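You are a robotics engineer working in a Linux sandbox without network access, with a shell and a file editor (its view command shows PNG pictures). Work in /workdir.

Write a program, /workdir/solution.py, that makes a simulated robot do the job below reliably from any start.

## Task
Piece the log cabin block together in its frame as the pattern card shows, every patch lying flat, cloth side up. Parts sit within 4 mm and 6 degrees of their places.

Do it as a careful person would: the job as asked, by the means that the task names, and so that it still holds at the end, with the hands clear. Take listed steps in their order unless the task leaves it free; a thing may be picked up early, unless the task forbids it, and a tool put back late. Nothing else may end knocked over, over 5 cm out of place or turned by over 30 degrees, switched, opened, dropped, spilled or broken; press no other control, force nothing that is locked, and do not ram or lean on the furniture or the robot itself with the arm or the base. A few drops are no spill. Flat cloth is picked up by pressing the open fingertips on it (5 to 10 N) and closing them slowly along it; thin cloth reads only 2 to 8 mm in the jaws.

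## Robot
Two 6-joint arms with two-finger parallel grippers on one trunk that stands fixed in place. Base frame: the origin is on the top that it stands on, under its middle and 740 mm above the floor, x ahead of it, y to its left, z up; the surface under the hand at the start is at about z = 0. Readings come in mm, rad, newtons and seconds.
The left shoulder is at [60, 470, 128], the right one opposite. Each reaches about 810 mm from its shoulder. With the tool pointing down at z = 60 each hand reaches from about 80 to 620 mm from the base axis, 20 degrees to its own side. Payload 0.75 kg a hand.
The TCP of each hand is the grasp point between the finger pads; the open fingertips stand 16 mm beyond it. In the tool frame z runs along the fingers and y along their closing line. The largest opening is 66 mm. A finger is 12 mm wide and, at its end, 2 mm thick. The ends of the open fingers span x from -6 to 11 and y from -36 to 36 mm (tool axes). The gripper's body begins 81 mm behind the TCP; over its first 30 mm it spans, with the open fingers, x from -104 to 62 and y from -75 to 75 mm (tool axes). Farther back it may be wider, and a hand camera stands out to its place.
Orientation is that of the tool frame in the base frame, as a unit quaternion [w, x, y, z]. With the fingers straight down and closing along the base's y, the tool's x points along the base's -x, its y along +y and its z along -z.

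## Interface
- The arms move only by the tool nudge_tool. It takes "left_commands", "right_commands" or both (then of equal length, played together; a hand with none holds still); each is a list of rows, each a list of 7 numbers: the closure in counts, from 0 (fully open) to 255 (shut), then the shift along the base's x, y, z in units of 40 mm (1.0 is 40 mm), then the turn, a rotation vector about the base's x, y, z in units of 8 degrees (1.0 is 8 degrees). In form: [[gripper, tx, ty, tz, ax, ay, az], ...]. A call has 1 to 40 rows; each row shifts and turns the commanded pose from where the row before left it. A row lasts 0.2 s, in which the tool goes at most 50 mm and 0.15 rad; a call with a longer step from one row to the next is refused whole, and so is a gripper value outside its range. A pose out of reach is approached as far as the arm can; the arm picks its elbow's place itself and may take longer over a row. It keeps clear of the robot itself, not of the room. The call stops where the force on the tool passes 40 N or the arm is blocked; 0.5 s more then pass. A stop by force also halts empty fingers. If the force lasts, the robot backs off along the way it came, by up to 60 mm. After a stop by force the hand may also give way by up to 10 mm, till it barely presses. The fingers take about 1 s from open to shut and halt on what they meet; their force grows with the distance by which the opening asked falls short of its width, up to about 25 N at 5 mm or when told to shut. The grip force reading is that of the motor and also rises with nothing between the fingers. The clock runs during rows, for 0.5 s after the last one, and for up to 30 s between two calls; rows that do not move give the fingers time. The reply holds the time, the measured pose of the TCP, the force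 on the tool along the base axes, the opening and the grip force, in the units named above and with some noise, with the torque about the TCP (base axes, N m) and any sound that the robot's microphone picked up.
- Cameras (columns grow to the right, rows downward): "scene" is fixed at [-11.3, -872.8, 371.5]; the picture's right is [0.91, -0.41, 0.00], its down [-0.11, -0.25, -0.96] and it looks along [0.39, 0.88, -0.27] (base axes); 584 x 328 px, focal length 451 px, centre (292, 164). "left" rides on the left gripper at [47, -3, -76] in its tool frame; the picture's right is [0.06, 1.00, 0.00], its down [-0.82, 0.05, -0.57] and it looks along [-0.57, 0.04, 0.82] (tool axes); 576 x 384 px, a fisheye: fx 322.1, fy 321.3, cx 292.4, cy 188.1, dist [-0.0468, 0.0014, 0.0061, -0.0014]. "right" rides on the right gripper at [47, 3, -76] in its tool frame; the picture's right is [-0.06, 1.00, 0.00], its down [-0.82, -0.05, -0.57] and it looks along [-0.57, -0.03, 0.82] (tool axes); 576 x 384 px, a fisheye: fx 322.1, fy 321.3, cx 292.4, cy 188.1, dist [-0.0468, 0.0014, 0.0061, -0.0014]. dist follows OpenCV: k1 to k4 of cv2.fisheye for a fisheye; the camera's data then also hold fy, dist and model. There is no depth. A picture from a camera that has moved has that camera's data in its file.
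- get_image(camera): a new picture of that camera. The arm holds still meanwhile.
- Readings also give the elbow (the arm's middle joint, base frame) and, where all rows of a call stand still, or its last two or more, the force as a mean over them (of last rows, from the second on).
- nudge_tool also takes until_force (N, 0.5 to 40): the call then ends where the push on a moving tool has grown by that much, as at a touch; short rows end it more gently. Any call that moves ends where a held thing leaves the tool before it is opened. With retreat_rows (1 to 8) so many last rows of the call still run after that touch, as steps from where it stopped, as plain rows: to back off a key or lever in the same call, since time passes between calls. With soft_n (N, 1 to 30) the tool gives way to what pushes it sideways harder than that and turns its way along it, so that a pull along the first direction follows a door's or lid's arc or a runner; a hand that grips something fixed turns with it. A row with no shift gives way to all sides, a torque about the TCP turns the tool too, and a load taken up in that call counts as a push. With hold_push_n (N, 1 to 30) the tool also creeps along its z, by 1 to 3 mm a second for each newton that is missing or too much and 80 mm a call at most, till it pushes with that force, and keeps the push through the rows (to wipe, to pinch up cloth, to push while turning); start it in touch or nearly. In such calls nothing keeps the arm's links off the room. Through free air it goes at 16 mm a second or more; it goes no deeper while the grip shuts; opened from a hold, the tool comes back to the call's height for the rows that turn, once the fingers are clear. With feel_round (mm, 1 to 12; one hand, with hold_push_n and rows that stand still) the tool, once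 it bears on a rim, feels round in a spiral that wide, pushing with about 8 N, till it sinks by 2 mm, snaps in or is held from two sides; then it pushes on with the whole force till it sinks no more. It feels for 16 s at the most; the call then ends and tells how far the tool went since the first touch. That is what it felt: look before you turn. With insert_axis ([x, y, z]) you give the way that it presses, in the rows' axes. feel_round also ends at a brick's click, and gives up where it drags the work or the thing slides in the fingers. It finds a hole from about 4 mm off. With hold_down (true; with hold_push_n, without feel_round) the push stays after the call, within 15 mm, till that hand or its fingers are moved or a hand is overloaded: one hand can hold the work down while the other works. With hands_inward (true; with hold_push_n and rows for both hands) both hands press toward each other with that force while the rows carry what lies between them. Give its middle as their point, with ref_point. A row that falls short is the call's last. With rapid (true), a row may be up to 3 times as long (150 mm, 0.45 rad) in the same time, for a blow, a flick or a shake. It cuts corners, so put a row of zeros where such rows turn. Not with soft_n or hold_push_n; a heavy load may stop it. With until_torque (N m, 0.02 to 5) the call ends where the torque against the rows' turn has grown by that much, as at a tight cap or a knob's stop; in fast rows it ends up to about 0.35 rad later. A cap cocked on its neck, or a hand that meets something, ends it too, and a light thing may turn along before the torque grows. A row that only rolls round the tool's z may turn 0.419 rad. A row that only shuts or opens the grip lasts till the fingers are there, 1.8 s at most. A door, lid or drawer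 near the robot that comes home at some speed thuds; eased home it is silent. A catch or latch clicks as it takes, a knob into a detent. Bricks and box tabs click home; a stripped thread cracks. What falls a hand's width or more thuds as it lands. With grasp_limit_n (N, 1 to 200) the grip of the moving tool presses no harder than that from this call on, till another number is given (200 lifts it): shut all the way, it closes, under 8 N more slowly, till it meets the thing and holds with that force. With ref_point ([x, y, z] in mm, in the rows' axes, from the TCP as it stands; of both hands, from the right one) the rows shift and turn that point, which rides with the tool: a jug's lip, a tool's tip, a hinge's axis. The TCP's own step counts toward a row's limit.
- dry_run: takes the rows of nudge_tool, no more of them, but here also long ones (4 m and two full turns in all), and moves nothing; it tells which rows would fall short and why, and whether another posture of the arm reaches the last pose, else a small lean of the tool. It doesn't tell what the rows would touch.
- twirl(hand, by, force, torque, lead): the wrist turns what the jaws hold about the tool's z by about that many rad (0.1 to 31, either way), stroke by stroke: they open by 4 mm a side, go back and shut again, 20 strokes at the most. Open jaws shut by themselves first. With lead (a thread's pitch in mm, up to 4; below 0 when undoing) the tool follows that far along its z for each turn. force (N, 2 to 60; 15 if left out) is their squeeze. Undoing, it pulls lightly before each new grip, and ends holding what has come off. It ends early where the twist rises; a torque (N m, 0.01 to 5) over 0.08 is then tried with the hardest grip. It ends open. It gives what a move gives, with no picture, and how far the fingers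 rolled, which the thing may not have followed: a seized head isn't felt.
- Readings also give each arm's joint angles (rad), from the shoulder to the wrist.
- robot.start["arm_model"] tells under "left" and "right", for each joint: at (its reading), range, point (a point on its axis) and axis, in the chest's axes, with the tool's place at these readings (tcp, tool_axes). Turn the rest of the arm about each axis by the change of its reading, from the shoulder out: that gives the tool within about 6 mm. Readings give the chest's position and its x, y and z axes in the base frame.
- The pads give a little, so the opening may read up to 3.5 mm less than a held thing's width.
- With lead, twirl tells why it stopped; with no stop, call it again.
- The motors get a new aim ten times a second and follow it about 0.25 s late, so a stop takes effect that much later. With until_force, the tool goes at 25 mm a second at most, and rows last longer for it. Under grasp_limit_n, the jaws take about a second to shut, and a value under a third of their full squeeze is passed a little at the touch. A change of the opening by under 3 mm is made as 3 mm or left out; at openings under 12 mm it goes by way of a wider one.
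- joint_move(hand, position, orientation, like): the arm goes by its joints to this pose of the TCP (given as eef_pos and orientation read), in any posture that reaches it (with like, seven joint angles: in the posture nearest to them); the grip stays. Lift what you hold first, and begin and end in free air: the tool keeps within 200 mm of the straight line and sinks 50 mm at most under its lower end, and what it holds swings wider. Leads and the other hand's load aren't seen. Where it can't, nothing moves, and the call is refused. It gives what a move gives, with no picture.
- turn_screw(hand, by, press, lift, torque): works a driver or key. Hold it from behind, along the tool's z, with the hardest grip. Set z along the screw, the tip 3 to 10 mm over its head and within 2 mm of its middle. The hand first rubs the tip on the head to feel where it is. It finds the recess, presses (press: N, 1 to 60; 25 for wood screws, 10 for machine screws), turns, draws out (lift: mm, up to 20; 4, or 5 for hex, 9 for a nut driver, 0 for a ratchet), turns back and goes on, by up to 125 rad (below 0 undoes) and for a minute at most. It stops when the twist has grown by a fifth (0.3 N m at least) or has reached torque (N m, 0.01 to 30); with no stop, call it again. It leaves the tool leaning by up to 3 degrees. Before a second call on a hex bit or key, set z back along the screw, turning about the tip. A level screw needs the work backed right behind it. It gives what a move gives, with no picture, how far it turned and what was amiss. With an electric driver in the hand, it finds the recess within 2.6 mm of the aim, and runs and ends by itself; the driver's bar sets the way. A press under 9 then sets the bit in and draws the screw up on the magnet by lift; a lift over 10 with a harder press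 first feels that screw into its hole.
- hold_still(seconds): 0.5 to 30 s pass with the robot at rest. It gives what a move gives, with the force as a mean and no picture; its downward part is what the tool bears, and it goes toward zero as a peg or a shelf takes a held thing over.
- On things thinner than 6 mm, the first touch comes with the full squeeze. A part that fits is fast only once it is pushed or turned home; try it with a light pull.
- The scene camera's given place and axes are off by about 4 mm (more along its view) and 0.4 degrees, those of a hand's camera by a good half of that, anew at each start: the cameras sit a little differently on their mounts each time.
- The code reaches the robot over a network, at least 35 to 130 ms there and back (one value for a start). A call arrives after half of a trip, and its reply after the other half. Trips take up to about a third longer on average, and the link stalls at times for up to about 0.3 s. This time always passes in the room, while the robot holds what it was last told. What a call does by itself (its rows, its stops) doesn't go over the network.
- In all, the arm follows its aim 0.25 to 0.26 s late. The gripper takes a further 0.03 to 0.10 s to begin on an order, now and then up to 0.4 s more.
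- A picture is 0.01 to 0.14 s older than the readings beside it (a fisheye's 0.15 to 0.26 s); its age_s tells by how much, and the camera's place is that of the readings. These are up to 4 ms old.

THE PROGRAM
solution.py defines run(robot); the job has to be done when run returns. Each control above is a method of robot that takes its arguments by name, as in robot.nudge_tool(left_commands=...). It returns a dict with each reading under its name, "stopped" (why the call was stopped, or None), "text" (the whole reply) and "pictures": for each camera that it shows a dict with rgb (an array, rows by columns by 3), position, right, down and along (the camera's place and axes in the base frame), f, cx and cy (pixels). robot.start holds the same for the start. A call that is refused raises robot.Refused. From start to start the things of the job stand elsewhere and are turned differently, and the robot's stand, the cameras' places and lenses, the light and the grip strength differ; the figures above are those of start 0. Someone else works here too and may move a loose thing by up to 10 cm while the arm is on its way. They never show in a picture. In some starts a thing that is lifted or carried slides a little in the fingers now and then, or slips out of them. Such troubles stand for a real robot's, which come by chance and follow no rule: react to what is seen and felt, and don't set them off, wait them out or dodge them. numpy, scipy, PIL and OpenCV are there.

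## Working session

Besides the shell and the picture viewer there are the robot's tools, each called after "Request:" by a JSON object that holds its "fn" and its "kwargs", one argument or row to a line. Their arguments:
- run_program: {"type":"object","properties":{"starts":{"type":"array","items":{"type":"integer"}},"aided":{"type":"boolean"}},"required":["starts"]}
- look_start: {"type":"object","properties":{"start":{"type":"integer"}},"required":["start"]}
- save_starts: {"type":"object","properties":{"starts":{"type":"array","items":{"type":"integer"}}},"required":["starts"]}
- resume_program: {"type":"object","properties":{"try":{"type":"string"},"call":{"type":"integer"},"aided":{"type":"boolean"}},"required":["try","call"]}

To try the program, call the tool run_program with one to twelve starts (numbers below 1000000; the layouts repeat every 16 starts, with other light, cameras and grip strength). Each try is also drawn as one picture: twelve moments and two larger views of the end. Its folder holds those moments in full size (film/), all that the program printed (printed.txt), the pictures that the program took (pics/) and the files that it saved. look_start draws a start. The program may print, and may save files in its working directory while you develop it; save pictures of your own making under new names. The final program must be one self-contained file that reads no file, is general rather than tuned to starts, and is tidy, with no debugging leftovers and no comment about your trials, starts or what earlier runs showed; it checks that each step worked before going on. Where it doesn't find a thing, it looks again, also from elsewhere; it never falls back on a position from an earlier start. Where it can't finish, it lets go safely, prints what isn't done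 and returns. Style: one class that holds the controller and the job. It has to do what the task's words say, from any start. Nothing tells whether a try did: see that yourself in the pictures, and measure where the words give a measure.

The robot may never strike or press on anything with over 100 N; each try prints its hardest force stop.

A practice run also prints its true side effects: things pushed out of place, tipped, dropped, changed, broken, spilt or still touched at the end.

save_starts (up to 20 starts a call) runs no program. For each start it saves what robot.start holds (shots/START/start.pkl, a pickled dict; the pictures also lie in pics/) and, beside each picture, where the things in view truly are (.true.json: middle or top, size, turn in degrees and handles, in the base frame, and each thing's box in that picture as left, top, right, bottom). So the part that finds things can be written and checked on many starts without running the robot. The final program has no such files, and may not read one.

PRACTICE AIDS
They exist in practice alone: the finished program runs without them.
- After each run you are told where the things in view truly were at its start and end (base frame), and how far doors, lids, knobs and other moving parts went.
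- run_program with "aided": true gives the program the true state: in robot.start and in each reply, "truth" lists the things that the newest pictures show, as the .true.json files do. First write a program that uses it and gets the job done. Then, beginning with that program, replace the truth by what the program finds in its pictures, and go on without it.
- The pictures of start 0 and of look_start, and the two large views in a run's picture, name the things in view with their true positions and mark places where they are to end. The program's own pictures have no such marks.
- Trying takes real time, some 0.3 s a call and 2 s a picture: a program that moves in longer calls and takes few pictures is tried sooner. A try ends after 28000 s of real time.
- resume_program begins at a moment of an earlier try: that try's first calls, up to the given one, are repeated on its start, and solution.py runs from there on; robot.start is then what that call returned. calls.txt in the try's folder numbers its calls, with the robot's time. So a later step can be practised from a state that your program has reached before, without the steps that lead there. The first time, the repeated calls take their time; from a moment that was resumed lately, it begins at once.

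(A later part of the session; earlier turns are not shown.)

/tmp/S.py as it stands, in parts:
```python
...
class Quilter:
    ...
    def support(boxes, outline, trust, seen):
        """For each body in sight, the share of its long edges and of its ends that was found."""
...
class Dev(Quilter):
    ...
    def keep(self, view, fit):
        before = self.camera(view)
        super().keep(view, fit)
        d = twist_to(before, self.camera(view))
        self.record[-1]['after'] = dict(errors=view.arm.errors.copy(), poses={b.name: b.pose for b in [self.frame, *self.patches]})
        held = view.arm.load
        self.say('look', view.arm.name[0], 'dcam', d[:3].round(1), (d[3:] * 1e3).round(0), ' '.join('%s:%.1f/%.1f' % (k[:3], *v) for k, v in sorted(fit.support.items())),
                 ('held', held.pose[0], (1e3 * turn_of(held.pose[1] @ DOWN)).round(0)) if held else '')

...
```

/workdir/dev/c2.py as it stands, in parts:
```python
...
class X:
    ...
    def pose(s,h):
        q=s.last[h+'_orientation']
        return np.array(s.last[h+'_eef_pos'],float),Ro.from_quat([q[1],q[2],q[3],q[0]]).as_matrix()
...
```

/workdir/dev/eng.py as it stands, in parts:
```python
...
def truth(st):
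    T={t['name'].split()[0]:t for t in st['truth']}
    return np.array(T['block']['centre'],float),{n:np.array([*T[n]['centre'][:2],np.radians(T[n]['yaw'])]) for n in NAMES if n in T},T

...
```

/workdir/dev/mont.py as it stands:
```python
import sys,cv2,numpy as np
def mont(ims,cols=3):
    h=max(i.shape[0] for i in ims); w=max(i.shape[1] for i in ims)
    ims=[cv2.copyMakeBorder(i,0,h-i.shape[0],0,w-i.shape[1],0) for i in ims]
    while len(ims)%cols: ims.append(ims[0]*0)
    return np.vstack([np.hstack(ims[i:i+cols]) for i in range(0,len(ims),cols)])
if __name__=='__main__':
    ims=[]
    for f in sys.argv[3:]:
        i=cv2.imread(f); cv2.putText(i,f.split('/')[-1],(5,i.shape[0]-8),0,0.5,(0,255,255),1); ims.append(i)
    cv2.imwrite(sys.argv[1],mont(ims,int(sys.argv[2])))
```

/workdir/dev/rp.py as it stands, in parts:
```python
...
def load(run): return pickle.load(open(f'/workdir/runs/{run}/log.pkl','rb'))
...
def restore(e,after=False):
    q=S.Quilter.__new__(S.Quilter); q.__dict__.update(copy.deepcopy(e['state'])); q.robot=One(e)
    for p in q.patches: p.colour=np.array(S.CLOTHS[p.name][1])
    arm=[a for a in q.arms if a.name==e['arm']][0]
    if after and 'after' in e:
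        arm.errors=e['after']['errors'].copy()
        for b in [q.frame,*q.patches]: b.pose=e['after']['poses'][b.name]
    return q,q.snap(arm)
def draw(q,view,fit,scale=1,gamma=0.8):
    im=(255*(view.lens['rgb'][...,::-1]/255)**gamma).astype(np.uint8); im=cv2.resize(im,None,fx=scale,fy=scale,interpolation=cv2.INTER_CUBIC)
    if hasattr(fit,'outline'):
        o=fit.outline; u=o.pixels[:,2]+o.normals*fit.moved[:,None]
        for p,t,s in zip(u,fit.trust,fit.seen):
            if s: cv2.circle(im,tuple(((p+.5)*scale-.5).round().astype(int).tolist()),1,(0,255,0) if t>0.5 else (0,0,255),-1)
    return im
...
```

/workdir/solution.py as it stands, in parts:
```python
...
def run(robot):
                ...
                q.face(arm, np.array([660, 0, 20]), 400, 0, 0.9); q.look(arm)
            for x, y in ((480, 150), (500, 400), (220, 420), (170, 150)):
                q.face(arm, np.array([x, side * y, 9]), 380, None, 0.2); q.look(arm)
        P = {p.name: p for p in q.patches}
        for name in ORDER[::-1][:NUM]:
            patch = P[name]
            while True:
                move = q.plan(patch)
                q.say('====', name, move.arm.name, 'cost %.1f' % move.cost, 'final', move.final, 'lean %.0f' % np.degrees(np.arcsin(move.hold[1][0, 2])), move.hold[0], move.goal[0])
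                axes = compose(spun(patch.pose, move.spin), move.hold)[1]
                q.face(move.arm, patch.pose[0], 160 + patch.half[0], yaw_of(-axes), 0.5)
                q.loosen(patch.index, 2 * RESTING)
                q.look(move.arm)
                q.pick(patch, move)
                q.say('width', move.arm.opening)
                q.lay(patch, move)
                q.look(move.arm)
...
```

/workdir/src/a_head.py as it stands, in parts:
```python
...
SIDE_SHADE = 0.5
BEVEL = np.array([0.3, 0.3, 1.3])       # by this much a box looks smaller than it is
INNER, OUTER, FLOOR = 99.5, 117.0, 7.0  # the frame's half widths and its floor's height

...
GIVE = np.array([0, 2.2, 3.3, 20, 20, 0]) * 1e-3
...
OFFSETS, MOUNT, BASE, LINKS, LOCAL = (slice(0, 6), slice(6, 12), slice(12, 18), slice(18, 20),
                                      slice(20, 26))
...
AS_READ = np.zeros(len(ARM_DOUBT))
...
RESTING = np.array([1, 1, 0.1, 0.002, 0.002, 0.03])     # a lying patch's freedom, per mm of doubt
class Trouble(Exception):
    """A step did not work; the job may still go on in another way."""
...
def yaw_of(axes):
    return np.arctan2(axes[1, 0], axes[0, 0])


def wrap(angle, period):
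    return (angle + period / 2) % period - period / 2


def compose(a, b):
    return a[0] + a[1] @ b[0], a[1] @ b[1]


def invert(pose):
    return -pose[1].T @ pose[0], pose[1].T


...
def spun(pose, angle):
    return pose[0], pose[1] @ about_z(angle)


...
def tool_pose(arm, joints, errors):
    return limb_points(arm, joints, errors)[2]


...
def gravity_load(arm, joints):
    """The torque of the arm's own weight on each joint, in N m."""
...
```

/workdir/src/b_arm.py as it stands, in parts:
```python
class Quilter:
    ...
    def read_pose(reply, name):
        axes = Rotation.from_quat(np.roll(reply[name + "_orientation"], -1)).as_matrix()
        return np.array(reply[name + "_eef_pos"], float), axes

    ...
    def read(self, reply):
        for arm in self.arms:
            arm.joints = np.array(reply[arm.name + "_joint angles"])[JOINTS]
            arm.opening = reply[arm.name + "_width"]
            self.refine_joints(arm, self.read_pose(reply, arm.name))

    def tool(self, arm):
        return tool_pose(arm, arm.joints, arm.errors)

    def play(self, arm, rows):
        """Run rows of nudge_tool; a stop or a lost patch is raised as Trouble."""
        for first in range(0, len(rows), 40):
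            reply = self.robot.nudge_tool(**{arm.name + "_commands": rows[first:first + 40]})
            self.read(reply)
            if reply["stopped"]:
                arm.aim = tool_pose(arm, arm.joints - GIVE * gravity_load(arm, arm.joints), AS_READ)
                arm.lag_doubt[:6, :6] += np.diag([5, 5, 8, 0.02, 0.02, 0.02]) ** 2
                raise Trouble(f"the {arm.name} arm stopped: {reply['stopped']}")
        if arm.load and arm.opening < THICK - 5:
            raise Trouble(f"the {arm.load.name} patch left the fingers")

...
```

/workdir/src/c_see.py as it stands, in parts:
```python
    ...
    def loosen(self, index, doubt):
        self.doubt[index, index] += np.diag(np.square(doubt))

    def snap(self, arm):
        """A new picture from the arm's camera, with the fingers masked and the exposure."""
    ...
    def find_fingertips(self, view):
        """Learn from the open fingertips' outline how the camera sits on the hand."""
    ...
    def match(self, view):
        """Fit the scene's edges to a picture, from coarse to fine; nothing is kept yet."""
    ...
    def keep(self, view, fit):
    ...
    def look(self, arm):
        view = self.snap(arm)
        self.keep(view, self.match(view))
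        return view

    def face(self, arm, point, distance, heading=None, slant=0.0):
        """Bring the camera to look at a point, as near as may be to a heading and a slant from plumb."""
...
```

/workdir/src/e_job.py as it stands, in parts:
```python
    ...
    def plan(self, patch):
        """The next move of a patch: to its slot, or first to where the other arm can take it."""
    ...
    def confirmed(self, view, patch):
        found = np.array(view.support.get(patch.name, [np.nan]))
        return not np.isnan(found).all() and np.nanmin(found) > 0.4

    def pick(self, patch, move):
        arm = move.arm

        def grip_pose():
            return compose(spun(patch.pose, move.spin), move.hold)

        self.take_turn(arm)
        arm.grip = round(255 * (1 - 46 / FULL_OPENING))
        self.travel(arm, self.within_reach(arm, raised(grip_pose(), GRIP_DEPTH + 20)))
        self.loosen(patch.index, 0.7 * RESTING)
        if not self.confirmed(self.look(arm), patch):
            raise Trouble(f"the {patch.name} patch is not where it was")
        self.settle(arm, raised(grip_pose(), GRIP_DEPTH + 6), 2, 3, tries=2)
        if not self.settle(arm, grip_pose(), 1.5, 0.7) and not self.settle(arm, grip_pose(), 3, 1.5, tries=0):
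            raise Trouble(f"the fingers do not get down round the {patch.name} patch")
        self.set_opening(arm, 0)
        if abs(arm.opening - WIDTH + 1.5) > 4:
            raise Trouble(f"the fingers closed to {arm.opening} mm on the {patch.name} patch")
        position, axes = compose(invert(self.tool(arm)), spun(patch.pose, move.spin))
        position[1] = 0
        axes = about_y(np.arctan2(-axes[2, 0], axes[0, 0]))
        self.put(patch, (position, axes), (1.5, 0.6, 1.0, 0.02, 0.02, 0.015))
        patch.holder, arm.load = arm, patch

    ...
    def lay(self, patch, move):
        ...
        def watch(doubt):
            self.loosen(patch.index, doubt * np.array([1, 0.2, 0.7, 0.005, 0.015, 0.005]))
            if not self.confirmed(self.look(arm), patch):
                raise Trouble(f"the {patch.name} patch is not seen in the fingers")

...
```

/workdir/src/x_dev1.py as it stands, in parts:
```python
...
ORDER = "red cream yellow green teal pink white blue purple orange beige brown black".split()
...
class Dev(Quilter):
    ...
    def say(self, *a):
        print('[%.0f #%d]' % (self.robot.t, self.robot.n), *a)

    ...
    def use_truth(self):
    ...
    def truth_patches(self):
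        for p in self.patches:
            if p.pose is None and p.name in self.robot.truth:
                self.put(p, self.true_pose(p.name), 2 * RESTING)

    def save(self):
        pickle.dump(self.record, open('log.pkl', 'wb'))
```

View /workdir/pics/a.png

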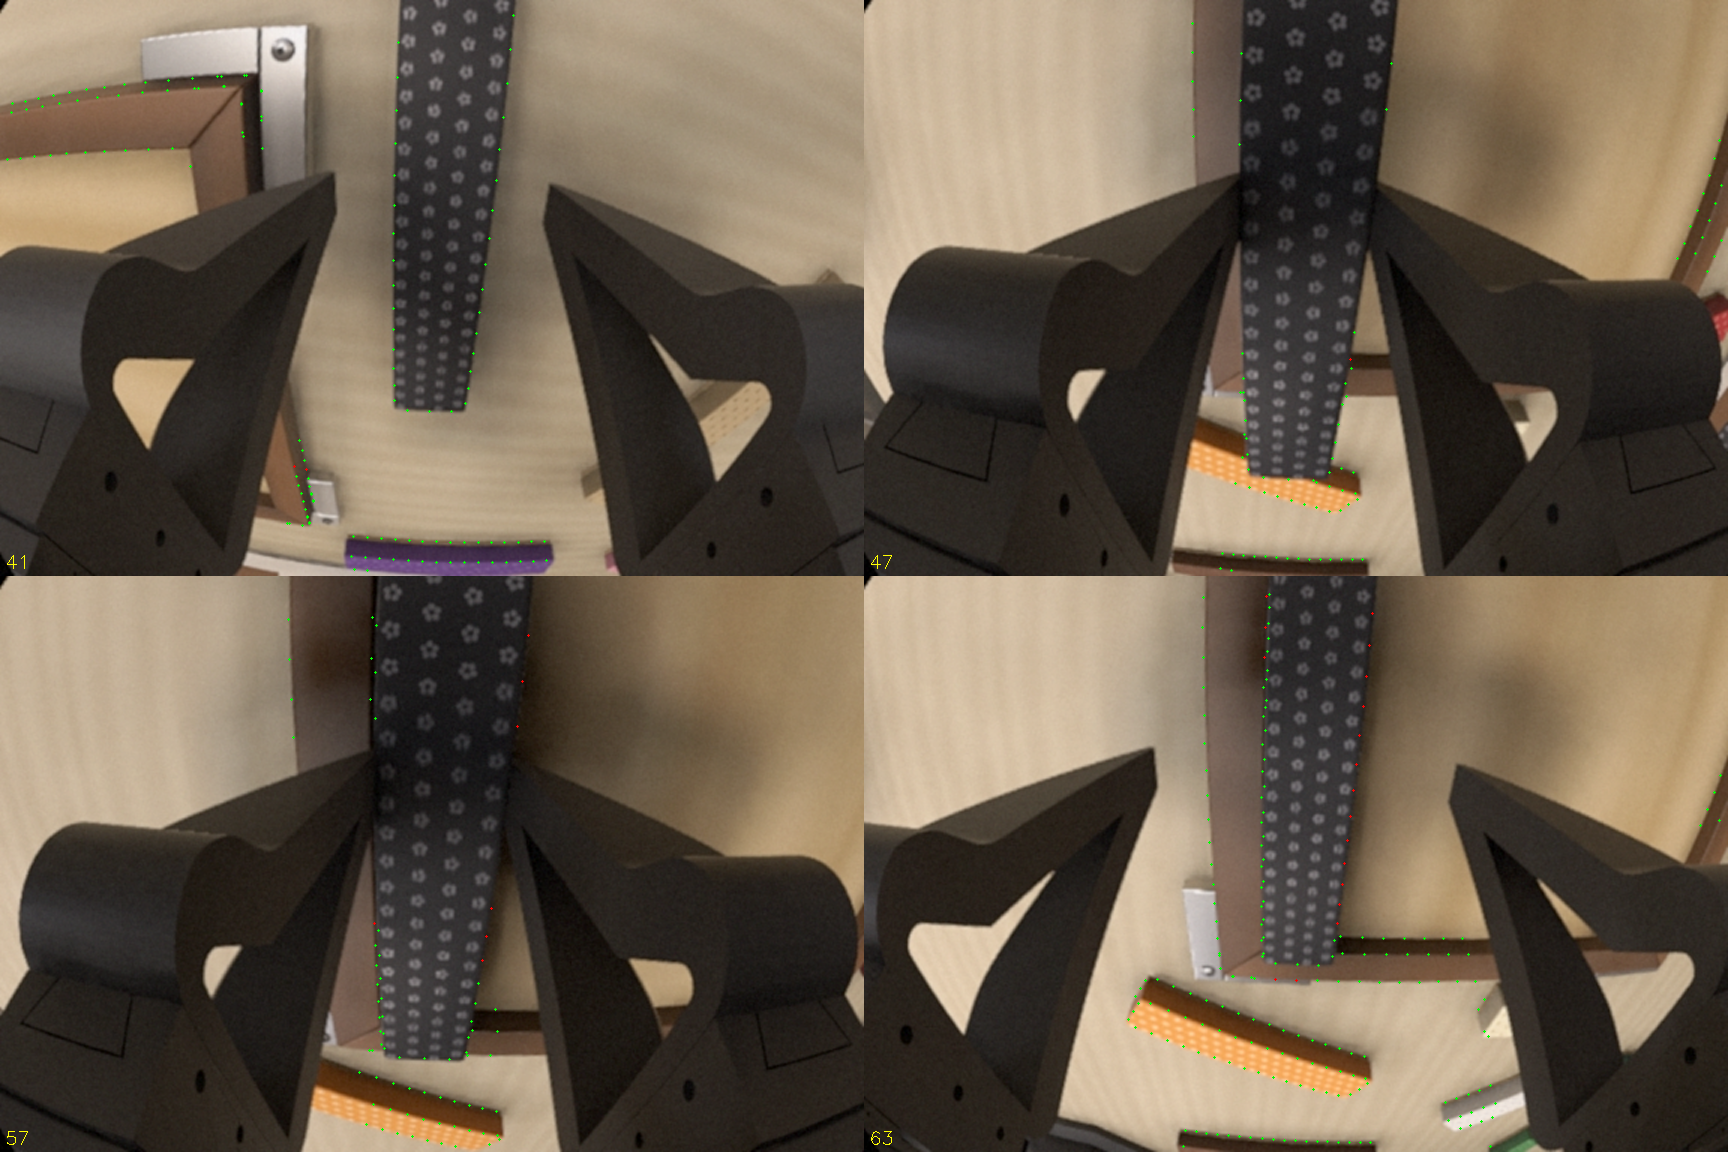

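```bash
cd /workdir/src; python3 - <<'E'
import re
s=open('a_head.py').read()
s=s.replace("INNER, OUTER, FLOOR = 99.5, 117.0, 7.0","INNER, OUTER, FLOOR = 99.5, 117.0, 8.0").replace("BEVEL = np.array([0.3, 0.3, 1.3])  ","BEVEL = np.array([0.2, 0.15, 1.3]) ")
open('a_head.py','w').write(s)
s=open('b_arm.py').read()
s=s.replace("arm.aim = tool_pose(arm, arm.joints - GIVE * gravity_load(arm, arm.joints), AS_READ)\n                arm.lag","arm.aim = self.read_pose(reply, arm.name)\n                arm.lag")
open('b_arm.py','w').write(s)
s=open('e_job.py').read()
s=s.replace("(1.5, 0.6, 1.0, 0.02, 0.02, 0.015)","(1.5, 0.6, 0.7, 0.02, 0.02, 0.015)").replace("np.array([1, 0.2, 0.7, 0.005, 0.015, 0.005])","np.array([1, 0.2, 0.4, 0.005, 0.015, 0.005])")
open('e_job.py','w').write(s)
E
cat > x_run1.py <<'E'

def run(robot):
    q = Dev(robot)
    try:
        q.use_truth()
        for arm in q.arms:
            side = np.sign(arm.shoulder[1])
            q.face(arm, np.array([350.0, 0, 0]) if side > 0 else q.frame.pose[0], 380, -side * 1.0, 0.3)
            view = q.snap(arm)
            q.say('tips', q.find_fingertips(view), arm.errors[MOUNT])
            q.keep(view, q.match(view))
            for i, (heading, slant) in enumerate(((0.7, 0.3), (-2.6, 0.4), (2.1, 0.0))):
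                q.face(arm, q.frame.pose[0], 300, side * heading, slant)
                q.look(arm)
            q.truth_patches()
            if side > 0:
                q.face(arm, np.array([660, 0, 80]), 400, 0, 0.9); q.look(arm)
            for x, y in ((480, 150), (500, 400), (220, 420), (170, 150)):
                q.face(arm, np.array([x, side * y, 9]), 380, None, 0.2); q.look(arm)
        P = {p.name: p for p in q.patches}
        for name in ORDER[::-1][:NUM]:
            patch = P[name]
            for attempt in range(5):
                try:
                    move = q.plan(patch)
                    q.say('====', name, move.arm.name, 'cost %.1f' % move.cost, 'final', move.final, 'lean %.0f' % np.degrees(np.arcsin(move.hold[1][0, 2])), move.hold[0], move.goal[0])
                    axes = compose(spun(patch.pose, move.spin), move.hold)[1]
                    q.face(move.arm, patch.pose[0], 160 + patch.half[0], yaw_of(-axes), 0.5)
                    q.loosen(patch.index, 2 * RESTING)
                    if not q.confirmed(q.look(move.arm), patch):
                        raise Trouble('not confirmed')
                    q.pick(patch, move)
                    q.say('width', move.arm.opening)
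                    q.lay(patch, move)
                    q.look(move.arm)
                    t = q.robot.truth[name]
                    est = compose(invert(q.frame.pose), patch.pose)
                    F = q.robot.truth['block']['centre']
                    q.say('PLACED', name, 'est', est[0][:2] - patch.slot[:2], '%.1f' % np.degrees(wrap(yaw_of(est[1]), np.pi / 2)), 'true', np.subtract(t['centre'][:2], F[:2]) - patch.slot[:2], t['centre'][2], wrap(t['yaw'], 90), t['tilt'])
                    if move.final:
                        break
                except Trouble as e:
                    q.say('TROUBLE', e, 'true', q.robot.truth[name])
                    arm = move.arm
                    if arm.load and arm.opening > 20:
                        q.say('still held'); raise
                    if arm.load:
                        patch.pose = compose(q.tool(arm), patch.pose); patch.holder = arm.load = None
                    where = patch.pose[0] * [1, 1, 0]
                    patch.pose = None
                    arm.grip = 0
                    q.face(arm, where, 300, None, 0.2); q.look(arm)
                    q.say('now', q.robot.truth[name])
                    q.truth_patches()
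    except Exception:
        traceback.print_exc(file=__import__('sys').stdout)
    finally:
        q.save()
NUM = 13
E
cat a_head.py b_arm.py c_see.py e_job.py x_dev1.py x_run1.py > ../solution.py; cd ../dev; timeout 500 python3 fake.py 0 1 | tail -5 | cut -c1-200
```

```text
[102 #60]   settle False (-0.9 0.9 -3.9|0) (0.7 -0.4 5.4|-0) (-0.8 0.6 -4.5|0)
[102 #61] look l dcam [-0.  -0.1 -0. ] [ 0. -0. -1.] bla:0.9/0.9 fra:0.9/0.9 ora:0.9/nan ('held', array([ 3.96, -1.03, 15.87]), array([-19.,  -3.,   1.]))
[106 #65]   settle False (-0.6 -0.4 3.4|1) (1.2 0.3 -2.6|-1) (-0.9 -0.3 3.2|1) (1.0 0.3 -2.8|-1)
[109 #69] look l dcam [-0.  -0.2 -0. ] [-0.  0.  0.] bla:0.9/0.9 bro:0.9/nan cre:0.9/0.9 fra:0.9/0.9 gre:0.9/nan ora:0.9/0.9 whi:0.9/nan 
[109 #69] PLACED black est [-0.95  1.09] -0.1 true [-15. 171.] 9.0 2.0 0
```

Request:
{"fn": "run_program", "kwargs": {
  "starts": [2,4,5,7],
  "aided": true
}}

```text
start 2: the program ran to its end; ended at 109 s after 55 calls; force stops 0; side effects: lc black is still touched; picture: runs/008_start2/film.png
truly, at the start (base frame, mm): red patch square middle [386.0, 418.0, 9.0], turned 39.0 degrees; cream patch square middle [299.0, -179.0, 9.0], turned 119.0 degrees; yellow patch strip middle [591.0, 325.0, 9.0], turned 85.0 degrees; green patch strip middle [517.0, -371.0, 9.0], turned 89.0 degrees; teal patch strip middle [460.0, -395.0, 9.0], turned 95.0 degrees; pink patch strip middle [423.0, 282.0, 9.0], turned 155.0 degrees; white patch strip middle [140.0, -99.0, 9.0], turned -81.0 degrees; blue patch strip middle [217.0, 229.0, 9.0], turned 12.0 degrees; purple patch strip middle [263.0, 397.0, 9.0], turned -137.0 degrees; orange patch strip middle [276.0, -322.0, 9.0], turned -103.0 degrees; beige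 patch strip middle [231.0, 299.0, 9.0], turned -4.0 degrees; brown patch strip middle [429.0, -260.0, 9.0], turned 170.0 degrees; black patch strip middle [394.0, 197.0, 9.0], turned 1.0 degrees; block frame middle [360.0, 5.0, 9.0], turned -90.0 degrees; pattern card middle [687.0, -35.0, 133.0], turned -96.0 degrees
truly, at the end (base frame, mm): red patch square middle [386.0, 418.0, 9.0], turned 39.0 degrees; cream patch square middle [299.0, -179.0, 9.0], turned 119.0 degrees; yellow patch strip middle [591.0, 325.0, 9.0], turned 85.0 degrees; green patch strip middle [517.0, -371.0, 9.0], turned 89.0 degrees; teal patch strip middle [460.0, -395.0, 9.0], turned 95.0 degrees; pink patch strip middle [423.0, 282.0, 9.0], turned 155.0 degrees; white patch strip middle [140.0, -99.0, 9.0], turned -81.0 degrees; blue patch strip middle [217.0, 229.0, 9.0], turned 12.0 degrees; purple patch strip middle [263.0, 397.0, 9.0], turned -137.0 degrees; orange patch strip middle [276.0, -322.0, 9.0], turned -103.0 degrees; beige patch strip middle [231.0, 299.0, 9.0], turned -4.0 degrees; brown patch strip middle [429.0, -260.0, 9.0], turned 170.0 degrees; black patch strip middle [278.0, 5.0, 18.0], turned -90.0 degrees; block frame middle [360.0, 5.0, 9.0], turned -90.0 degrees; pattern card middle [687.0, -35.0, 133.0], turned -96.0 degrees
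#34] look r dcam [-0.5  0.4  0.2] [-2. -3. -1.] cre:0.9/0.9 fra:0.8/0.8 gre:0.9/0.7 ora:0.8/0.8 tea:0.8/0.9 whi:0.9/0.9 
[81 #35]   travel r [ 187. -178.  300.] err [-2.9  0.7  1.4] [-0.  4. -3.] fr [0.89 0.95 0.97 0.95 0.98 0.99]
[81 #36] look r dcam [-0.3 -0.7 -0.4] [-2.  1. -3.] bei:0.9/nan blu:0.9/nan bro:0.8/0.8 cre:0.7/0.9 fra:0.6/0.7 ora:0.8/0.8 whi:0.9/0.7 
[81 #36] ==== black left cost 0.0 final True lean 0 [ 4.   0.  16.7] [275.64   5.21  16.95]
[86 #37]   travel r [ 301. -470.  259.] err [ 1.1 -0.1  0.6] [-0. -1.  4.] fr [0.9  0.96 0.98 0.95 0.98 0.99]
[89 #38]   travel l [317. 198. 160.] err [-2.1 -1.4  0.6] [ 0. -4. -1.] fr [0.94 1.02 1.   0.96 0.98 1.07]
[89 #39] look l dcam [-1.7  2.2 -0.2] [-5. -5. -3.] bei:0.9/nan bla:0.8/0.7 blu:nan/nan fra:0.8/0.9 pin:0.9/0.9 pur:0.9/0.9 red:nan/0.9 yel:0.9/0.9 
[92 #40]   travel l [399. 198.  54.] err [0.7 0.6 0.3] [-0.  1. -6.] fr [0.92 1.02 1.   0.96 0.99 1.05]
[92 #41] look l dcam [ 0.6  0.1 -0.6] [ 0. -0. -0.] bla:0.9/0.9 fra:nan/0.9 pin:0.8/0.9 
[93 #42]   settle True (0.2 0.3 1.1|5)
[94 #43]   settle True (0.6 -0.5 -0.0|-0)
[96 #44] width 26.1
[102 #46]   travel l [275.   0.  78.] err [-1.3  0.4 -2.3] [ 4. -1.  3.] fr [0.94 1.05 1.03 0.96 0.99 1.02]
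[102 #47] look l dcam [-0.  -0.3  0.4] [ 1. -1.  2.] bla:0.8/0.9 cre:0.9/0.9 fra:0.8/0.9 ora:0.9/0.8 ('held', array([ 5.59,  0.16, 15.97]), array([ 2., -3.,  1.]))
[104 #49]   settle True (1.7 1.3 -1.4|4) (-0.1 -0.0 1.4|-5)
[104 #50] look l dcam [-0.4  0.1  0.2] [-1. -1.  1.] bla:0.8/0.9 cre:0.9/0.9 fra:0.8/0.9 ora:0.9/0.8 ('held', array([ 5.73,  0.16, 16.08]), array([ 3., -4.,  1.]))
[107 #53]   settle True (-0.8 0.9 0.8|-0) (-0.3 -0.9 -0.2|0) (-0.5 -0.3 0.9|-1)
[108 #54]   settle True (0.7 -0.4 -0.4|-1)
[108 #55] look l dcam [-0.1  0.2 -0.1] [-0.  0. -1.] bla:0.3/0.9 cre:0.9/0.9 fra:0.8/0.6 ora:nan/0.9 ('held', array([ 6.42,  0.17, 16.07]), array([  3., -10.,   2.]))
[108 #55] TROUBLE the black patch is not seen in the fingers true {'name': 'black patch strip', 'centre': [278.0, 5.0, 18.0], 'size': [195.0, 27.0, 18.0], 'yaw': -90.0, 'tilt': 0, 'foot_top_z': [8.0, 27.0]}
[108 #55] still held
Traceback (most recent call last):
  File "solution.py", line 1054, in run
    q.lay(patch, move)
    ~~~~~^^^^^^^^^^^^^
  File "solution.py", line 920, in lay
    watch(0.3)
    ~~~~~^^^^^
  File "solution.py", line 909, in watch
    raise Trouble(f"the {patch.name} patch is not seen in the fingers")
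<run_path>.Trouble: the black patch is not seen in the fingers

start 4: the program ran to its end; ended at 109 s after 54 calls; force stops 0; side effects: lc black is still touched; picture: runs/008_start4/film.png
truly, at the start (base frame, mm): red patch square middle [269.0, 434.0, 9.0], turned 37.0 degrees; cream patch square middle [467.0, -151.0, 9.0], turned -58.0 degrees; yellow patch strip middle [549.0, 300.0, 9.0], turned -172.0 degrees; green patch strip middle [520.0, -265.0, 9.0], turned -102.0 degrees; teal patch strip middle [369.0, -218.0, 9.0], turned 9.0 degrees; pink patch strip middle [412.0, 345.0, 9.0], turned 80.0 degrees; white patch strip middle [248.0, -190.0, 9.0], turned -19.0 degrees; blue patch strip middle [316.0, 311.0, 9.0], turned 113.0 degrees; purple patch strip middle [437.0, 494.0, 9.0], turned 63.0 degrees; orange patch strip middle [209.0, -348.0, 9.0], turned 122.0 degrees; beige patch strip middle [206.0, 302.0, 9.0], turned 64.0 degrees; brown patch strip middle [182.0, -34.0, 9.0], turned 72.0 degrees; black patch strip middle [417.0, 201.0, 9.0], turned 9.0 degrees; block frame middle [360.0, 5.0, 9.0], turned -90.0 degrees; pattern card middle [657.0, 14.0, 133.0], turned -90.0 degrees
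truly, at the end (base frame, mm): red patch square middle [269.0, 434.0, 9.0], turned 37.0 degrees; cream patch square middle [467.0, -151.0, 9.0], turned -58.0 degrees; yellow patch strip middle [549.0, 300.0, 9.0], turned -172.0 degrees; green patch strip middle [520.0, -265.0, 9.0], turned -102.0 degrees; teal patch strip middle [369.0, -218.0, 9.0], turned 9.0 degrees; white patch strip middle [248.0, -190.0, 9.0], turned -19.0 degrees; purple patch strip middle [437.0, 494.0, 9.0], turned 63.0 degrees; orange patch strip middle [209.0, -348.0, 9.0], turned 122.0 degrees; beige patch strip middle [206.0, 302.0, 9.0], turned 64.0 degrees; brown patch strip middle [182.0, -34.0, 9.0], turned 72.0 degrees; black patch strip middle [277.0, 3.0, 21.0], turned -90.0 degrees; block frame middle [360.0, 4.0, 9.0], turned -90.0 degrees; pattern card middle [657.0, 14.0, 133.0], turned -90.0 degrees
 r dcam [0.8 0.3 1.4] [-0. -1. -3.] bro:0.9/0.8 fra:0.8/0.8 gre:0.9/0.9 ora:0.8/0.8 whi:0.9/0.9 
[81 #35]   travel r [ 189. -178.  299.] err [-1.   0.7 -0.2] [ 1.  3. -1.] fr [0.97 0.98 0.97 1.   0.99 1.  ]
[81 #36] look r dcam [-0.9 -0.2 -0.4] [-1. -1. -3.] bei:nan/0.9 bro:0.8/0.6 cre:0.9/0.9 fra:0.7/0.8 ora:0.8/0.8 tea:0.8/0.8 whi:0.9/0.9 
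[81 #36] ==== black left cost 0.0 final True lean 0 [ 4.   0.  16.7] [276.03   5.46  16.9 ]
[87 #37]   travel r [ 300. -471.  258.] err [-0.1 -0.7  0.3] [-2. -6.  2.] fr [0.97 0.97 0.97 1.01 0.98 1.  ]
[90 #38]   travel l [342. 202. 160.] err [-1.7 -2.4  0.2] [-4. -7. -1.] fr [0.89 1.03 1.1  0.93 0.99 1.06]
[90 #39] look l dcam [ 0.5  0.8 -0.4] [-2. -1.  1.] bla:0.8/0.6 blu:0.7/0.8 fra:0.9/0.9 pur:0.9/0.9 red:0.9/0.8 yel:0.8/0.9 
[92 #40]   travel l [424. 203.  52.] err [ 2.4  0.2 -1.4] [-1. -2.  0.] fr [0.86 1.01 1.09 0.93 0.99 1.06]
[92 #41] look l dcam [ 1.2 -0.1 -0.6] [-2.  1.  2.] bla:0.9/0.9 blu:0.7/nan fra:nan/0.9 pin:0.9/0.9 yel:0.8/0.9 
[94 #42]   settle True (0.9 0.8 -1.1|1)
[95 #43]   settle True (-1.2 -1.0 0.4|-4)
[96 #44] width 26.3
[102 #46]   travel l [278.   3.  81.] err [1.  0.4 0.6] [ 4. -2. -4.] fr [0.86 1.02 1.06 0.92 0.97 1.05]
[102 #47] look l dcam [-0.1 -0.1 -0. ] [ 2.  2. -1.] bla:0.8/0.9 bro:0.8/0.9 fra:nan/0.9 ora:0.9/nan tea:0.9/0.8 whi:0.9/0.9 ('held', array([ 2.  ,  0.11, 16.34]), array([ 2., -8., -5.]))
[104 #48]   settle True (-0.2 1.3 -1.2|5)
[104 #49] look l dcam [-0.3 -0.2 -0.1] [ 1. -1. -1.] bla:0.8/0.9 bro:0.8/0.9 fra:0.8/0.9 tea:0.8/nan whi:0.9/0.9 ('held', array([ 2.08,  0.14, 16.46]), array([ 3., -6., -5.]))
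[105 #50]   settle True (0.2 0.0 -0.4|3)
[109 #53]   settle False (0.3 -0.7 2.3|-1) (0.1 -0.0 2.5|-1) (0.4 -1.0 2.4|0)
[109 #54] look l dcam [-0.1  0.1 -0.1] [1. 0. 0.] bla:0.4/0.1 bro:0.8/0.8 fra:0.9/0.7 tea:0.8/nan whi:0.8/0.9 ('held', array([ 3.65,  0.09, 16.35]), array([ 10., -18.,  -4.]))
[109 #54] TROUBLE the black patch is not seen in the fingers true {'name': 'black patch strip', 'centre': [277.0, 3.0, 21.0], 'size': [195.0, 27.0, 18.0], 'yaw': -90.0, 'tilt': 2, 'foot_top_z': [8.0, 34.0]}
[109 #54] still held
Traceback (most recent call last):
  File "solution.py", line 1054, in run
    q.lay(patch, move)
    ~~~~~^^^^^^^^^^^^^
  File "solution.py", line 920, in lay
    watch(0.3)
    ~~~~~^^^^^
  File "solution.py", line 909, in watch
    raise Trouble(f"the {patch.name} patch is not seen in the fingers")
<run_path>.Trouble: the black patch is not seen in the fingers

start 5: the program ran to its end; ended at 114 s after 53 calls; force stops 0; side effects: lc black is still touched; picture: runs/008_start5/film.png
truly, at the start (base frame, mm): red patch square middle [246.0, 269.0, 9.0], turned 34.0 degrees; cream patch square middle [128.0, -193.0, 9.0], turned -164.0 degrees; yellow patch strip middle [336.0, 396.0, 9.0], turned -52.0 degrees; green patch strip middle [466.0, -210.0, 9.0], turned -137.0 degrees; teal patch strip middle [476.0, -35.0, 9.0], turned 83.0 degrees; pink patch strip middle [463.0, 169.0, 9.0], turned 81.0 degrees; white patch strip middle [312.0, -157.0, 9.0], turned -13.0 degrees; blue patch strip middle [349.0, 256.0, 9.0], turned -155.0 degrees; purple patch strip middle [471.0, 450.0, 9.0], turned 14.0 degrees; orange patch strip middle [210.0, -325.0, 9.0], turned -139.0 degrees; beige patch strip middle [117.0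, 284.0, 9.0], turned 171.0 degrees; brown patch strip middle [339.0, -367.0, 9.0], turned 95.0 degrees; black patch strip middle [228.0, 171.0, 9.0], turned 1.0 degrees; block frame middle [310.0, 5.0, 9.0], turned -90.0 degrees; pattern card middle [641.0, 29.0, 133.0], turned -95.0 degrees
truly, at the end (base frame, mm): red patch square middle [246.0, 269.0, 9.0], turned 34.0 degrees; cream patch square middle [128.0, -193.0, 9.0], turned -164.0 degrees; yellow patch strip middle [336.0, 396.0, 9.0], turned -52.0 degrees; green patch strip middle [466.0, -210.0, 9.0], turned -137.0 degrees; teal patch strip middle [476.0, -35.0, 9.0], turned 83.0 degrees; pink patch strip middle [463.0, 169.0, 9.0], turned 81.0 degrees; white patch strip middle [312.0, -157.0, 9.0], turned -13.0 degrees; blue patch strip middle [349.0, 256.0, 9.0], turned -155.0 degrees; purple patch strip middle [471.0, 450.0, 9.0], turned 14.0 degrees; orange patch strip middle [210.0, -325.0, 9.0], turned -139.0 degrees; beige patch strip middle [117.0, 284.0, 9.0], turned 171.0 degrees; brown patch strip middle [339.0, -367.0, 9.0], turned 95.0 degrees; black patch strip middle [228.0, 5.0, 18.0], turned -90.0 degrees; block frame middle [310.0, 5.0, 9.0], turned -90.0 degrees; pattern card middle [641.0, 29.0, 133.0], turned -95.0 degrees
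96 1.02 0.97 1.   1.04]
[83 #34] look r dcam [ 0.7 -0.5 -1.4] [ 1.  0. -3.] bro:0.5/0.9 cre:0.9/0.9 fra:0.8/0.9 ora:0.8/0.8 whi:0.9/0.9 
[87 #35]   travel r [ 188. -178.  299.] err [-2.1  0.4  0.6] [ 5. -1. -1.] fr [0.95 0.97 1.02 0.96 1.01 1.03]
[87 #36] look r dcam [-1.1  0.1  0.2] [-1. -2.  1.] bei:0.9/nan bla:0.9/nan cre:0.9/0.8 fra:0.8/0.8 gre:0.9/0.9 ora:0.8/0.8 red:0.9/0.7 tea:0.8/0.8 whi:0.6/0.7 
[87 #36] ==== black left cost 0.0 final True lean 0 [ 4.   0.  16.7] [225.63   4.88  16.89]
[92 #37]   travel r [ 302. -470.  258.] err [ 2.   0.4 -0.1] [ 2. -3.  0.] fr [0.95 0.98 1.03 0.96 1.   1.03]
[96 #38]   travel l [154. 173. 160.] err [ 0.8 -1.1  0.9] [-7. -4.  3.] fr [1.   0.97 1.01 0.99 0.93 1.01]
[96 #39] look l dcam [ 0.7  1.  -0.7] [-4.  2. -0.] bei:0.8/nan bla:0.8/0.6 blu:0.8/0.9 fra:0.8/0.9 pin:0.9/nan red:0.8/0.8 
[98 #40]   travel l [232. 170.  54.] err [ 0.5 -1.8  0.3] [ 3.  2. -1.] fr [1.01 0.96 1.01 0.99 0.93 1.01]
[98 #41] look l dcam [ 0.3 -0.2  0.4] [-1.  1.  0.] bei:0.8/0.7 bla:0.9/0.9 fra:0.8/0.8 pin:0.9/0.7 red:0.9/0.7 
[100 #42]   settle True (0.0 -0.9 0.9|-0)
[101 #43]   settle True (0.0 0.0 -0.2|4)
[102 #44] width 26.1
[108 #46]   travel l [227.   1.  78.] err [-0.1  0.7 -1.3] [-1.  3.  5.] fr [1.03 1.   1.05 0.97 0.97 0.97]
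[108 #47] look l dcam [-0.1 -0.4  0.6] [-1.  1.  2.] bla:0.8/0.9 fra:nan/0.8 ora:0.9/0.8 tea:nan/nan whi:0.8/0.6 ('held', array([ 4.56,  0.06, 15.63]), array([-1.,  3.,  1.]))
[110 #48]   settle True (0.8 -0.5 -0.6|1)
[110 #49] look l dcam [0.1 0.2 0.1] [-0.  0. -0.] bla:0.7/0.9 fra:0.8/0.6 ora:0.9/0.9 whi:0.9/0.9 ('held', array([ 4.46,  0.12, 15.79]), array([-1.,  2.,  1.]))
[112 #51]   settle True (-0.5 0.4 0.2|-2) (0.3 0.2 -0.5|-3)
[114 #52]   settle True (0.2 0.1 -0.6|2)
[114 #53] look l dcam [-0.2  0.2  0.1] [-0.  0. -0.] bla:0.4/0.6 fra:nan/0.7 whi:0.9/0.9 ('held', array([ 3.56,  0.13, 15.62]), array([-1., -9.,  3.]))
[114 #53] TROUBLE the black patch is not seen in the fingers true {'name': 'black patch strip', 'centre': [228.0, 5.0, 18.0], 'size': [195.0, 27.0, 18.0], 'yaw': -90.0, 'tilt': 0, 'foot_top_z': [9.0, 28.0]}
[114 #53] still held
Traceback (most recent call last):
  File "solution.py", line 1054, in run
    q.lay(patch, move)
    ~~~~~^^^^^^^^^^^^^
  File "solution.py", line 920, in lay
    watch(0.3)
    ~~~~~^^^^^
  File "solution.py", line 909, in watch
    raise Trouble(f"the {patch.name} patch is not seen in the fingers")
<run_path>.Trouble: the black patch is not seen in the fingers

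start 7: the program ran to its end; ended at 428 s after 274 calls; force stops 0; side effects: lc teal is still touched; picture: runs/008_start7/film.png
truly, at the start (base frame, mm): red patch square middle [494.0, 160.0, 9.0], turned 143.0 degrees; cream patch square middle [464.0, -189.0, 9.0], turned 92.0 degrees; yellow patch strip middle [310.0, 458.0, 9.0], turned 78.0 degrees; green patch strip middle [514.0, -395.0, 9.0], turned -1.0 degrees; teal patch strip middle [401.0, -273.0, 9.0], turned 163.0 degrees; pink patch strip middle [287.0, 365.0, 9.0], turned -20.0 degrees; white patch strip middle [253.0, -185.0, 9.0], turned -20.0 degrees; blue patch strip middle [602.0, 263.0, 9.0], turned 6.0 degrees; purple patch strip middle [444.0, 368.0, 9.0], turned -106.0 degrees; orange patch strip middle [381.0, -387.0, 9.0], turned -48.0 degrees; beige patch strip middle [297.0, 305.0, 9.0], turned 2.0 degrees; brown patch strip middle [190.0, -308.0, 9.0], turned -162.0 degrees; black patch strip middle [309.0, 216.0, 9.0], turned -25.0 degrees; block frame middle [360.0, 5.0, 9.0], turned -90.0 degrees; pattern card middle [670.0, -47.0, 133.0], turned -98.0 degrees
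truly, at the end (base frame, mm): red patch square middle [494.0, 160.0, 9.0], turned 143.0 degrees; cream patch square middle [464.0, -189.0, 9.0], turned 92.0 degrees; yellow patch strip middle [310.0, 458.0, 9.0], turned 78.0 degrees; green patch strip middle [514.0, -395.0, 9.0], turned -1.0 degrees; teal patch strip middle [333.0, 6.0, 26.0], turned -90.0 degrees; pink patch strip middle [359.0, -52.0, 17.0], turned 180.0 degrees; white patch strip middle [417.0, -9.0, 17.0], turned -90.0 degrees; blue patch strip middle [373.0, 63.0, 17.0], turned 0.0 degrees; purple patch strip middle [302.0, 4.0, 17.0], turned -90.0 degrees; orange patch strip middle [361.0, -80.0, 17.0], turned 0.0 degrees; beige patch strip middle [445.0, -9.0, 17.0], turned 90.0 degrees; brown patch strip middle [375.0, 90.0, 17.0], turned 0.0 degrees; black patch strip middle [275.0, 6.0, 17.0], turned -90.0 degrees; block frame middle [360.0, 5.0, 9.0], turned -90.0 degrees; pattern card middle [670.0, -47.0, 133.0], turned -98.0 degrees
2)
[399 #258] look l dcam [ 0.3  0.7 -0.1] [-1.  1.  1.] bla:0.8/0.9 blu:0.8/nan bro:0.8/nan cre:0.4/nan fra:0.8/0.9 ora:0.9/0.7 pin:0.8/0.8 pur:0.7/0.9 whi:0.6/0.9 
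[399 #258] PLACED pink est [-0.21 -1.38] -0.4 true [-1. -1.] 17.0 0.0 0
[399 #258] ==== teal right cost 0.0 final True lean 0 [ 4.   0.  16.7] [331.98   4.69  17.04]
[407 #259]   travel l [301. 470. 258.] err [ 0.5  0.2 -0.2] [-2. -9. -3.] fr [1.16 0.94 0.91 1.13 0.78 1.14]
[410 #260]   travel r [ 355. -265.  112.] err [ 0.1 -0.7 -0.1] [1. 4. 5.] fr [0.92 0.99 1.08 0.89 0.93 0.95]
[410 #261] look r dcam [ 0.8  0.6 -0.5] [-3. -1. -0.] bei:0.8/nan fra:nan/0.9 gre:0.9/0.9 ora:0.8/0.8 pin:nan/nan tea:0.8/0.8 whi:nan/0.8 
[412 #262]   travel r [ 406. -273.   54.] err [1.  1.4 0.3] [ 1. -5.  1.] fr [0.93 0.99 1.08 0.89 0.92 0.95]
[412 #263] look r dcam [ 0.3  0.1 -0.1] [-1. -0.  1.] cre:nan/nan fra:0.1/0.1 gre:0.9/0.9 tea:0.9/0.9 
[414 #264]   settle True (0.7 0.8 1.7|-3)
[416 #266]   settle True (0.5 0.4 1.0|-2) (0.5 0.4 -0.0|-1)
[417 #267] width 26.0
[424 #269]   travel r [332.  10.  79.] err [-0.9  0.9 -0.9] [ 5.  0. -0.] fr [0.93 0.99 1.1  0.87 0.92 0.94]
[424 #270] look r dcam [ 0.7 -0.1 -0.1] [-0.  2. -0.] bei:0.9/nan bla:0.8/nan bro:nan/nan fra:nan/0.9 pin:0.8/nan pur:0.9/nan tea:0.9/0.8 whi:0.7/nan ('held', array([ 4.74,  0.16, 16.5 ]), array([-1.,  3.,  1.]))
[426 #271]   settle True (-0.1 0.5 0.2|4)
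[426 #272] look r dcam [ 0.5 -0.   0.3] [ 0.  2. -0.] bei:0.9/nan bla:0.9/nan blu:0.9/nan bro:0.8/nan fra:nan/0.9 pin:0.7/nan pur:0.8/nan tea:0.8/0.9 whi:0.8/nan ('held', array([ 5.02,  0.15, 16.41]), array([-0.,  3.,  2.]))
[426 #272]   settle True 
[427 #273]   settle True (0.7 -0.1 0.7|2)
[427 #274] look r dcam [ 0.1  0.  -0.1] [-0.  1. -1.] bei:0.9/nan bla:0.9/nan blu:0.9/0.8 bro:0.8/nan fra:nan/0.9 pin:0.8/nan pur:0.7/nan tea:0.3/0.9 whi:0.8/nan ('held', array([ 4.74,  0.08, 16.61]), array([-1.,  8.,  4.]))
[427 #274] TROUBLE the teal patch is not seen in the fingers true {'name': 'teal patch strip', 'centre': [333.0, 6.0, 26.0], 'size': [83.0, 27.0, 18.0], 'yaw': -90.0, 'tilt': 0, 'foot_top_z': [17.0, 36.0]}
[427 #274] still held
Traceback (most recent call last):
  File "solution.py", line 1054, in run
    q.lay(patch, move)
    ~~~~~^^^^^^^^^^^^^
  File "solution.py", line 920, in lay
    watch(0.3)
    ~~~~~^^^^^
  File "solution.py", line 909, in watch
    raise Trouble(f"the {patch.name} patch is not seen in the fingers")
<run_path>.Trouble: the teal patch is not seen in the fingers
```

```bash
cd /workdir/dev; cat > rq.py <<'E'
from rp import *
ims=[]; sc=float(sys.argv[1])
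for a in sys.argv[2:]:
    run,ns=a.split(':'); L=load(run)
    for n in map(int,ns.split(',')):
        e=[e for e in L if e['n']==n][0]; q,v=restore(e); fit=q.match(v); im=draw(q,v,fit,sc); cv2.putText(im,f'{run} {n}',(5,im.shape[0]-8),0,0.6,(0,255,255),1); ims.append(im)
        print(run,n,' '.join('%s:%.1f/%.1f'%(k[:3],*x) for k,x in sorted(fit.support.items())))
cv2.imwrite('/workdir/pics/a.png',mont(ims,2 if sc>1.2 else 3))
E
python3 rq.py 1.4 008_start4:49,54 008_start2:55 008_start7:274; grep -E "PLACED|====|TROUBLE|STOP" ../runs/008_start7/printed.txt | cut -c1-160
```

```text
008_start4 49 bla:0.8/0.9 bro:0.8/0.9 fra:0.8/0.9 tea:0.8/nan whi:0.9/0.9
008_start4 54 bla:0.4/0.1 bro:0.8/0.8 fra:0.9/0.7 tea:0.8/nan whi:0.8/0.9
008_start2 55 bla:0.3/0.9 cre:0.9/0.9 fra:0.8/0.6 ora:nan/0.9
008_start7 274 bei:0.9/nan bla:0.9/nan blu:0.9/0.8 bro:0.8/nan fra:nan/0.9 pin:0.8/nan pur:0.7/nan tea:0.3/0.9 whi:0.8/nan
[84 #36] ==== black left cost 0.0 final True lean 0 [ 4.   0.  16.7] [276.28   5.15  17.01]
[122 #65] PLACED black est [-0.38  1.26] -0.7 true [-2.  1.] 17.0 0.0 0
[122 #65] ==== brown right cost 3.0 final False lean 0 [ 4.   0.  16.7] [160.21   4.68   9.  ]
[152 #85] PLACED brown est [-213.56  -86.3 ] 0.0 true [-213.  -85.] 9.0 0.0 0
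[152 #85] ==== brown left cost 0.0 final True lean 0 [ 4.   0.  16.7] [374.34  88.96  17.14]
[184 #106] PLACED brown est [3.38 1.16] -0.2 true [0. 1.] 17.0 0.0 0
[184 #106] ==== beige left cost 1.6 final True lean -15 [ 7.93  0.   15.65] [443.81  -9.27  17.01]
[190 #110] TROUBLE the beige patch is not where it was true {'name': 'beige patch strip', 'centre': [242.0, 277.0, 9.0], 'size': [167.0, 27.0, 18.0], 'yaw': 2.0
[194 #113] ==== beige left cost 1.6 final True lean -15 [ 7.93  0.   15.65] [443.95  -9.27  16.98]
[224 #137] PLACED beige est [ 1.35 -0.4 ] 0.0 true [1. 0.] 17.0 0.0 0
[224 #137] ==== orange right cost 0.0 final True lean 0 [ 4.   0.  16.7] [359.89 -79.44  17.09]
[261 #163] PLACED orange est [ 0.58 -1.61] -0.1 true [ 1. -1.] 17.0 0.0 0
[261 #163] ==== purple left cost 0.0 final True lean 0 [ 4.   0.  16.7] [303.88   4.67  17.18]
[297 #188] PLACED purple est [-1.44 -1.17] -0.2 true [-2. -1.] 17.0 0.0 0
[297 #188] ==== blue left cost 1.2 final True lean -15 [ 7.93  0.   15.65] [373.92  60.6   17.06]
[324 #208] PLACED blue est [-0.07  1.54] -0.1 true [-1.  2.] 17.0 0.0 0
[324 #208] ==== white right cost 0.3 final True lean -5 [ 5.35  0.   16.47] [415.85  -9.55  17.01]
[361 #232] PLACED white est [ 1.13 -0.64] -0.1 true [1. 0.] 17.0 0.0 0
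[361 #232] ==== pink left cost 1.8 final True lean -15 [ 7.93  0.   15.65] [359.87 -51.35  17.07]
[399 #258] PLACED pink est [-0.21 -1.38] -0.4 true [-1. -1.] 17.0 0.0 0
[399 #258] ==== teal right cost 0.0 final True lean 0 [ 4.   0.  16.7] [331.98   4.69  17.04]
[427 #274] TROUBLE the teal patch is not seen in the fingers true {'name': 'teal patch strip', 'centre': [333.0, 6.0, 26.0], 'size': [83.0, 27.0, 18.0], 'yaw': 
```

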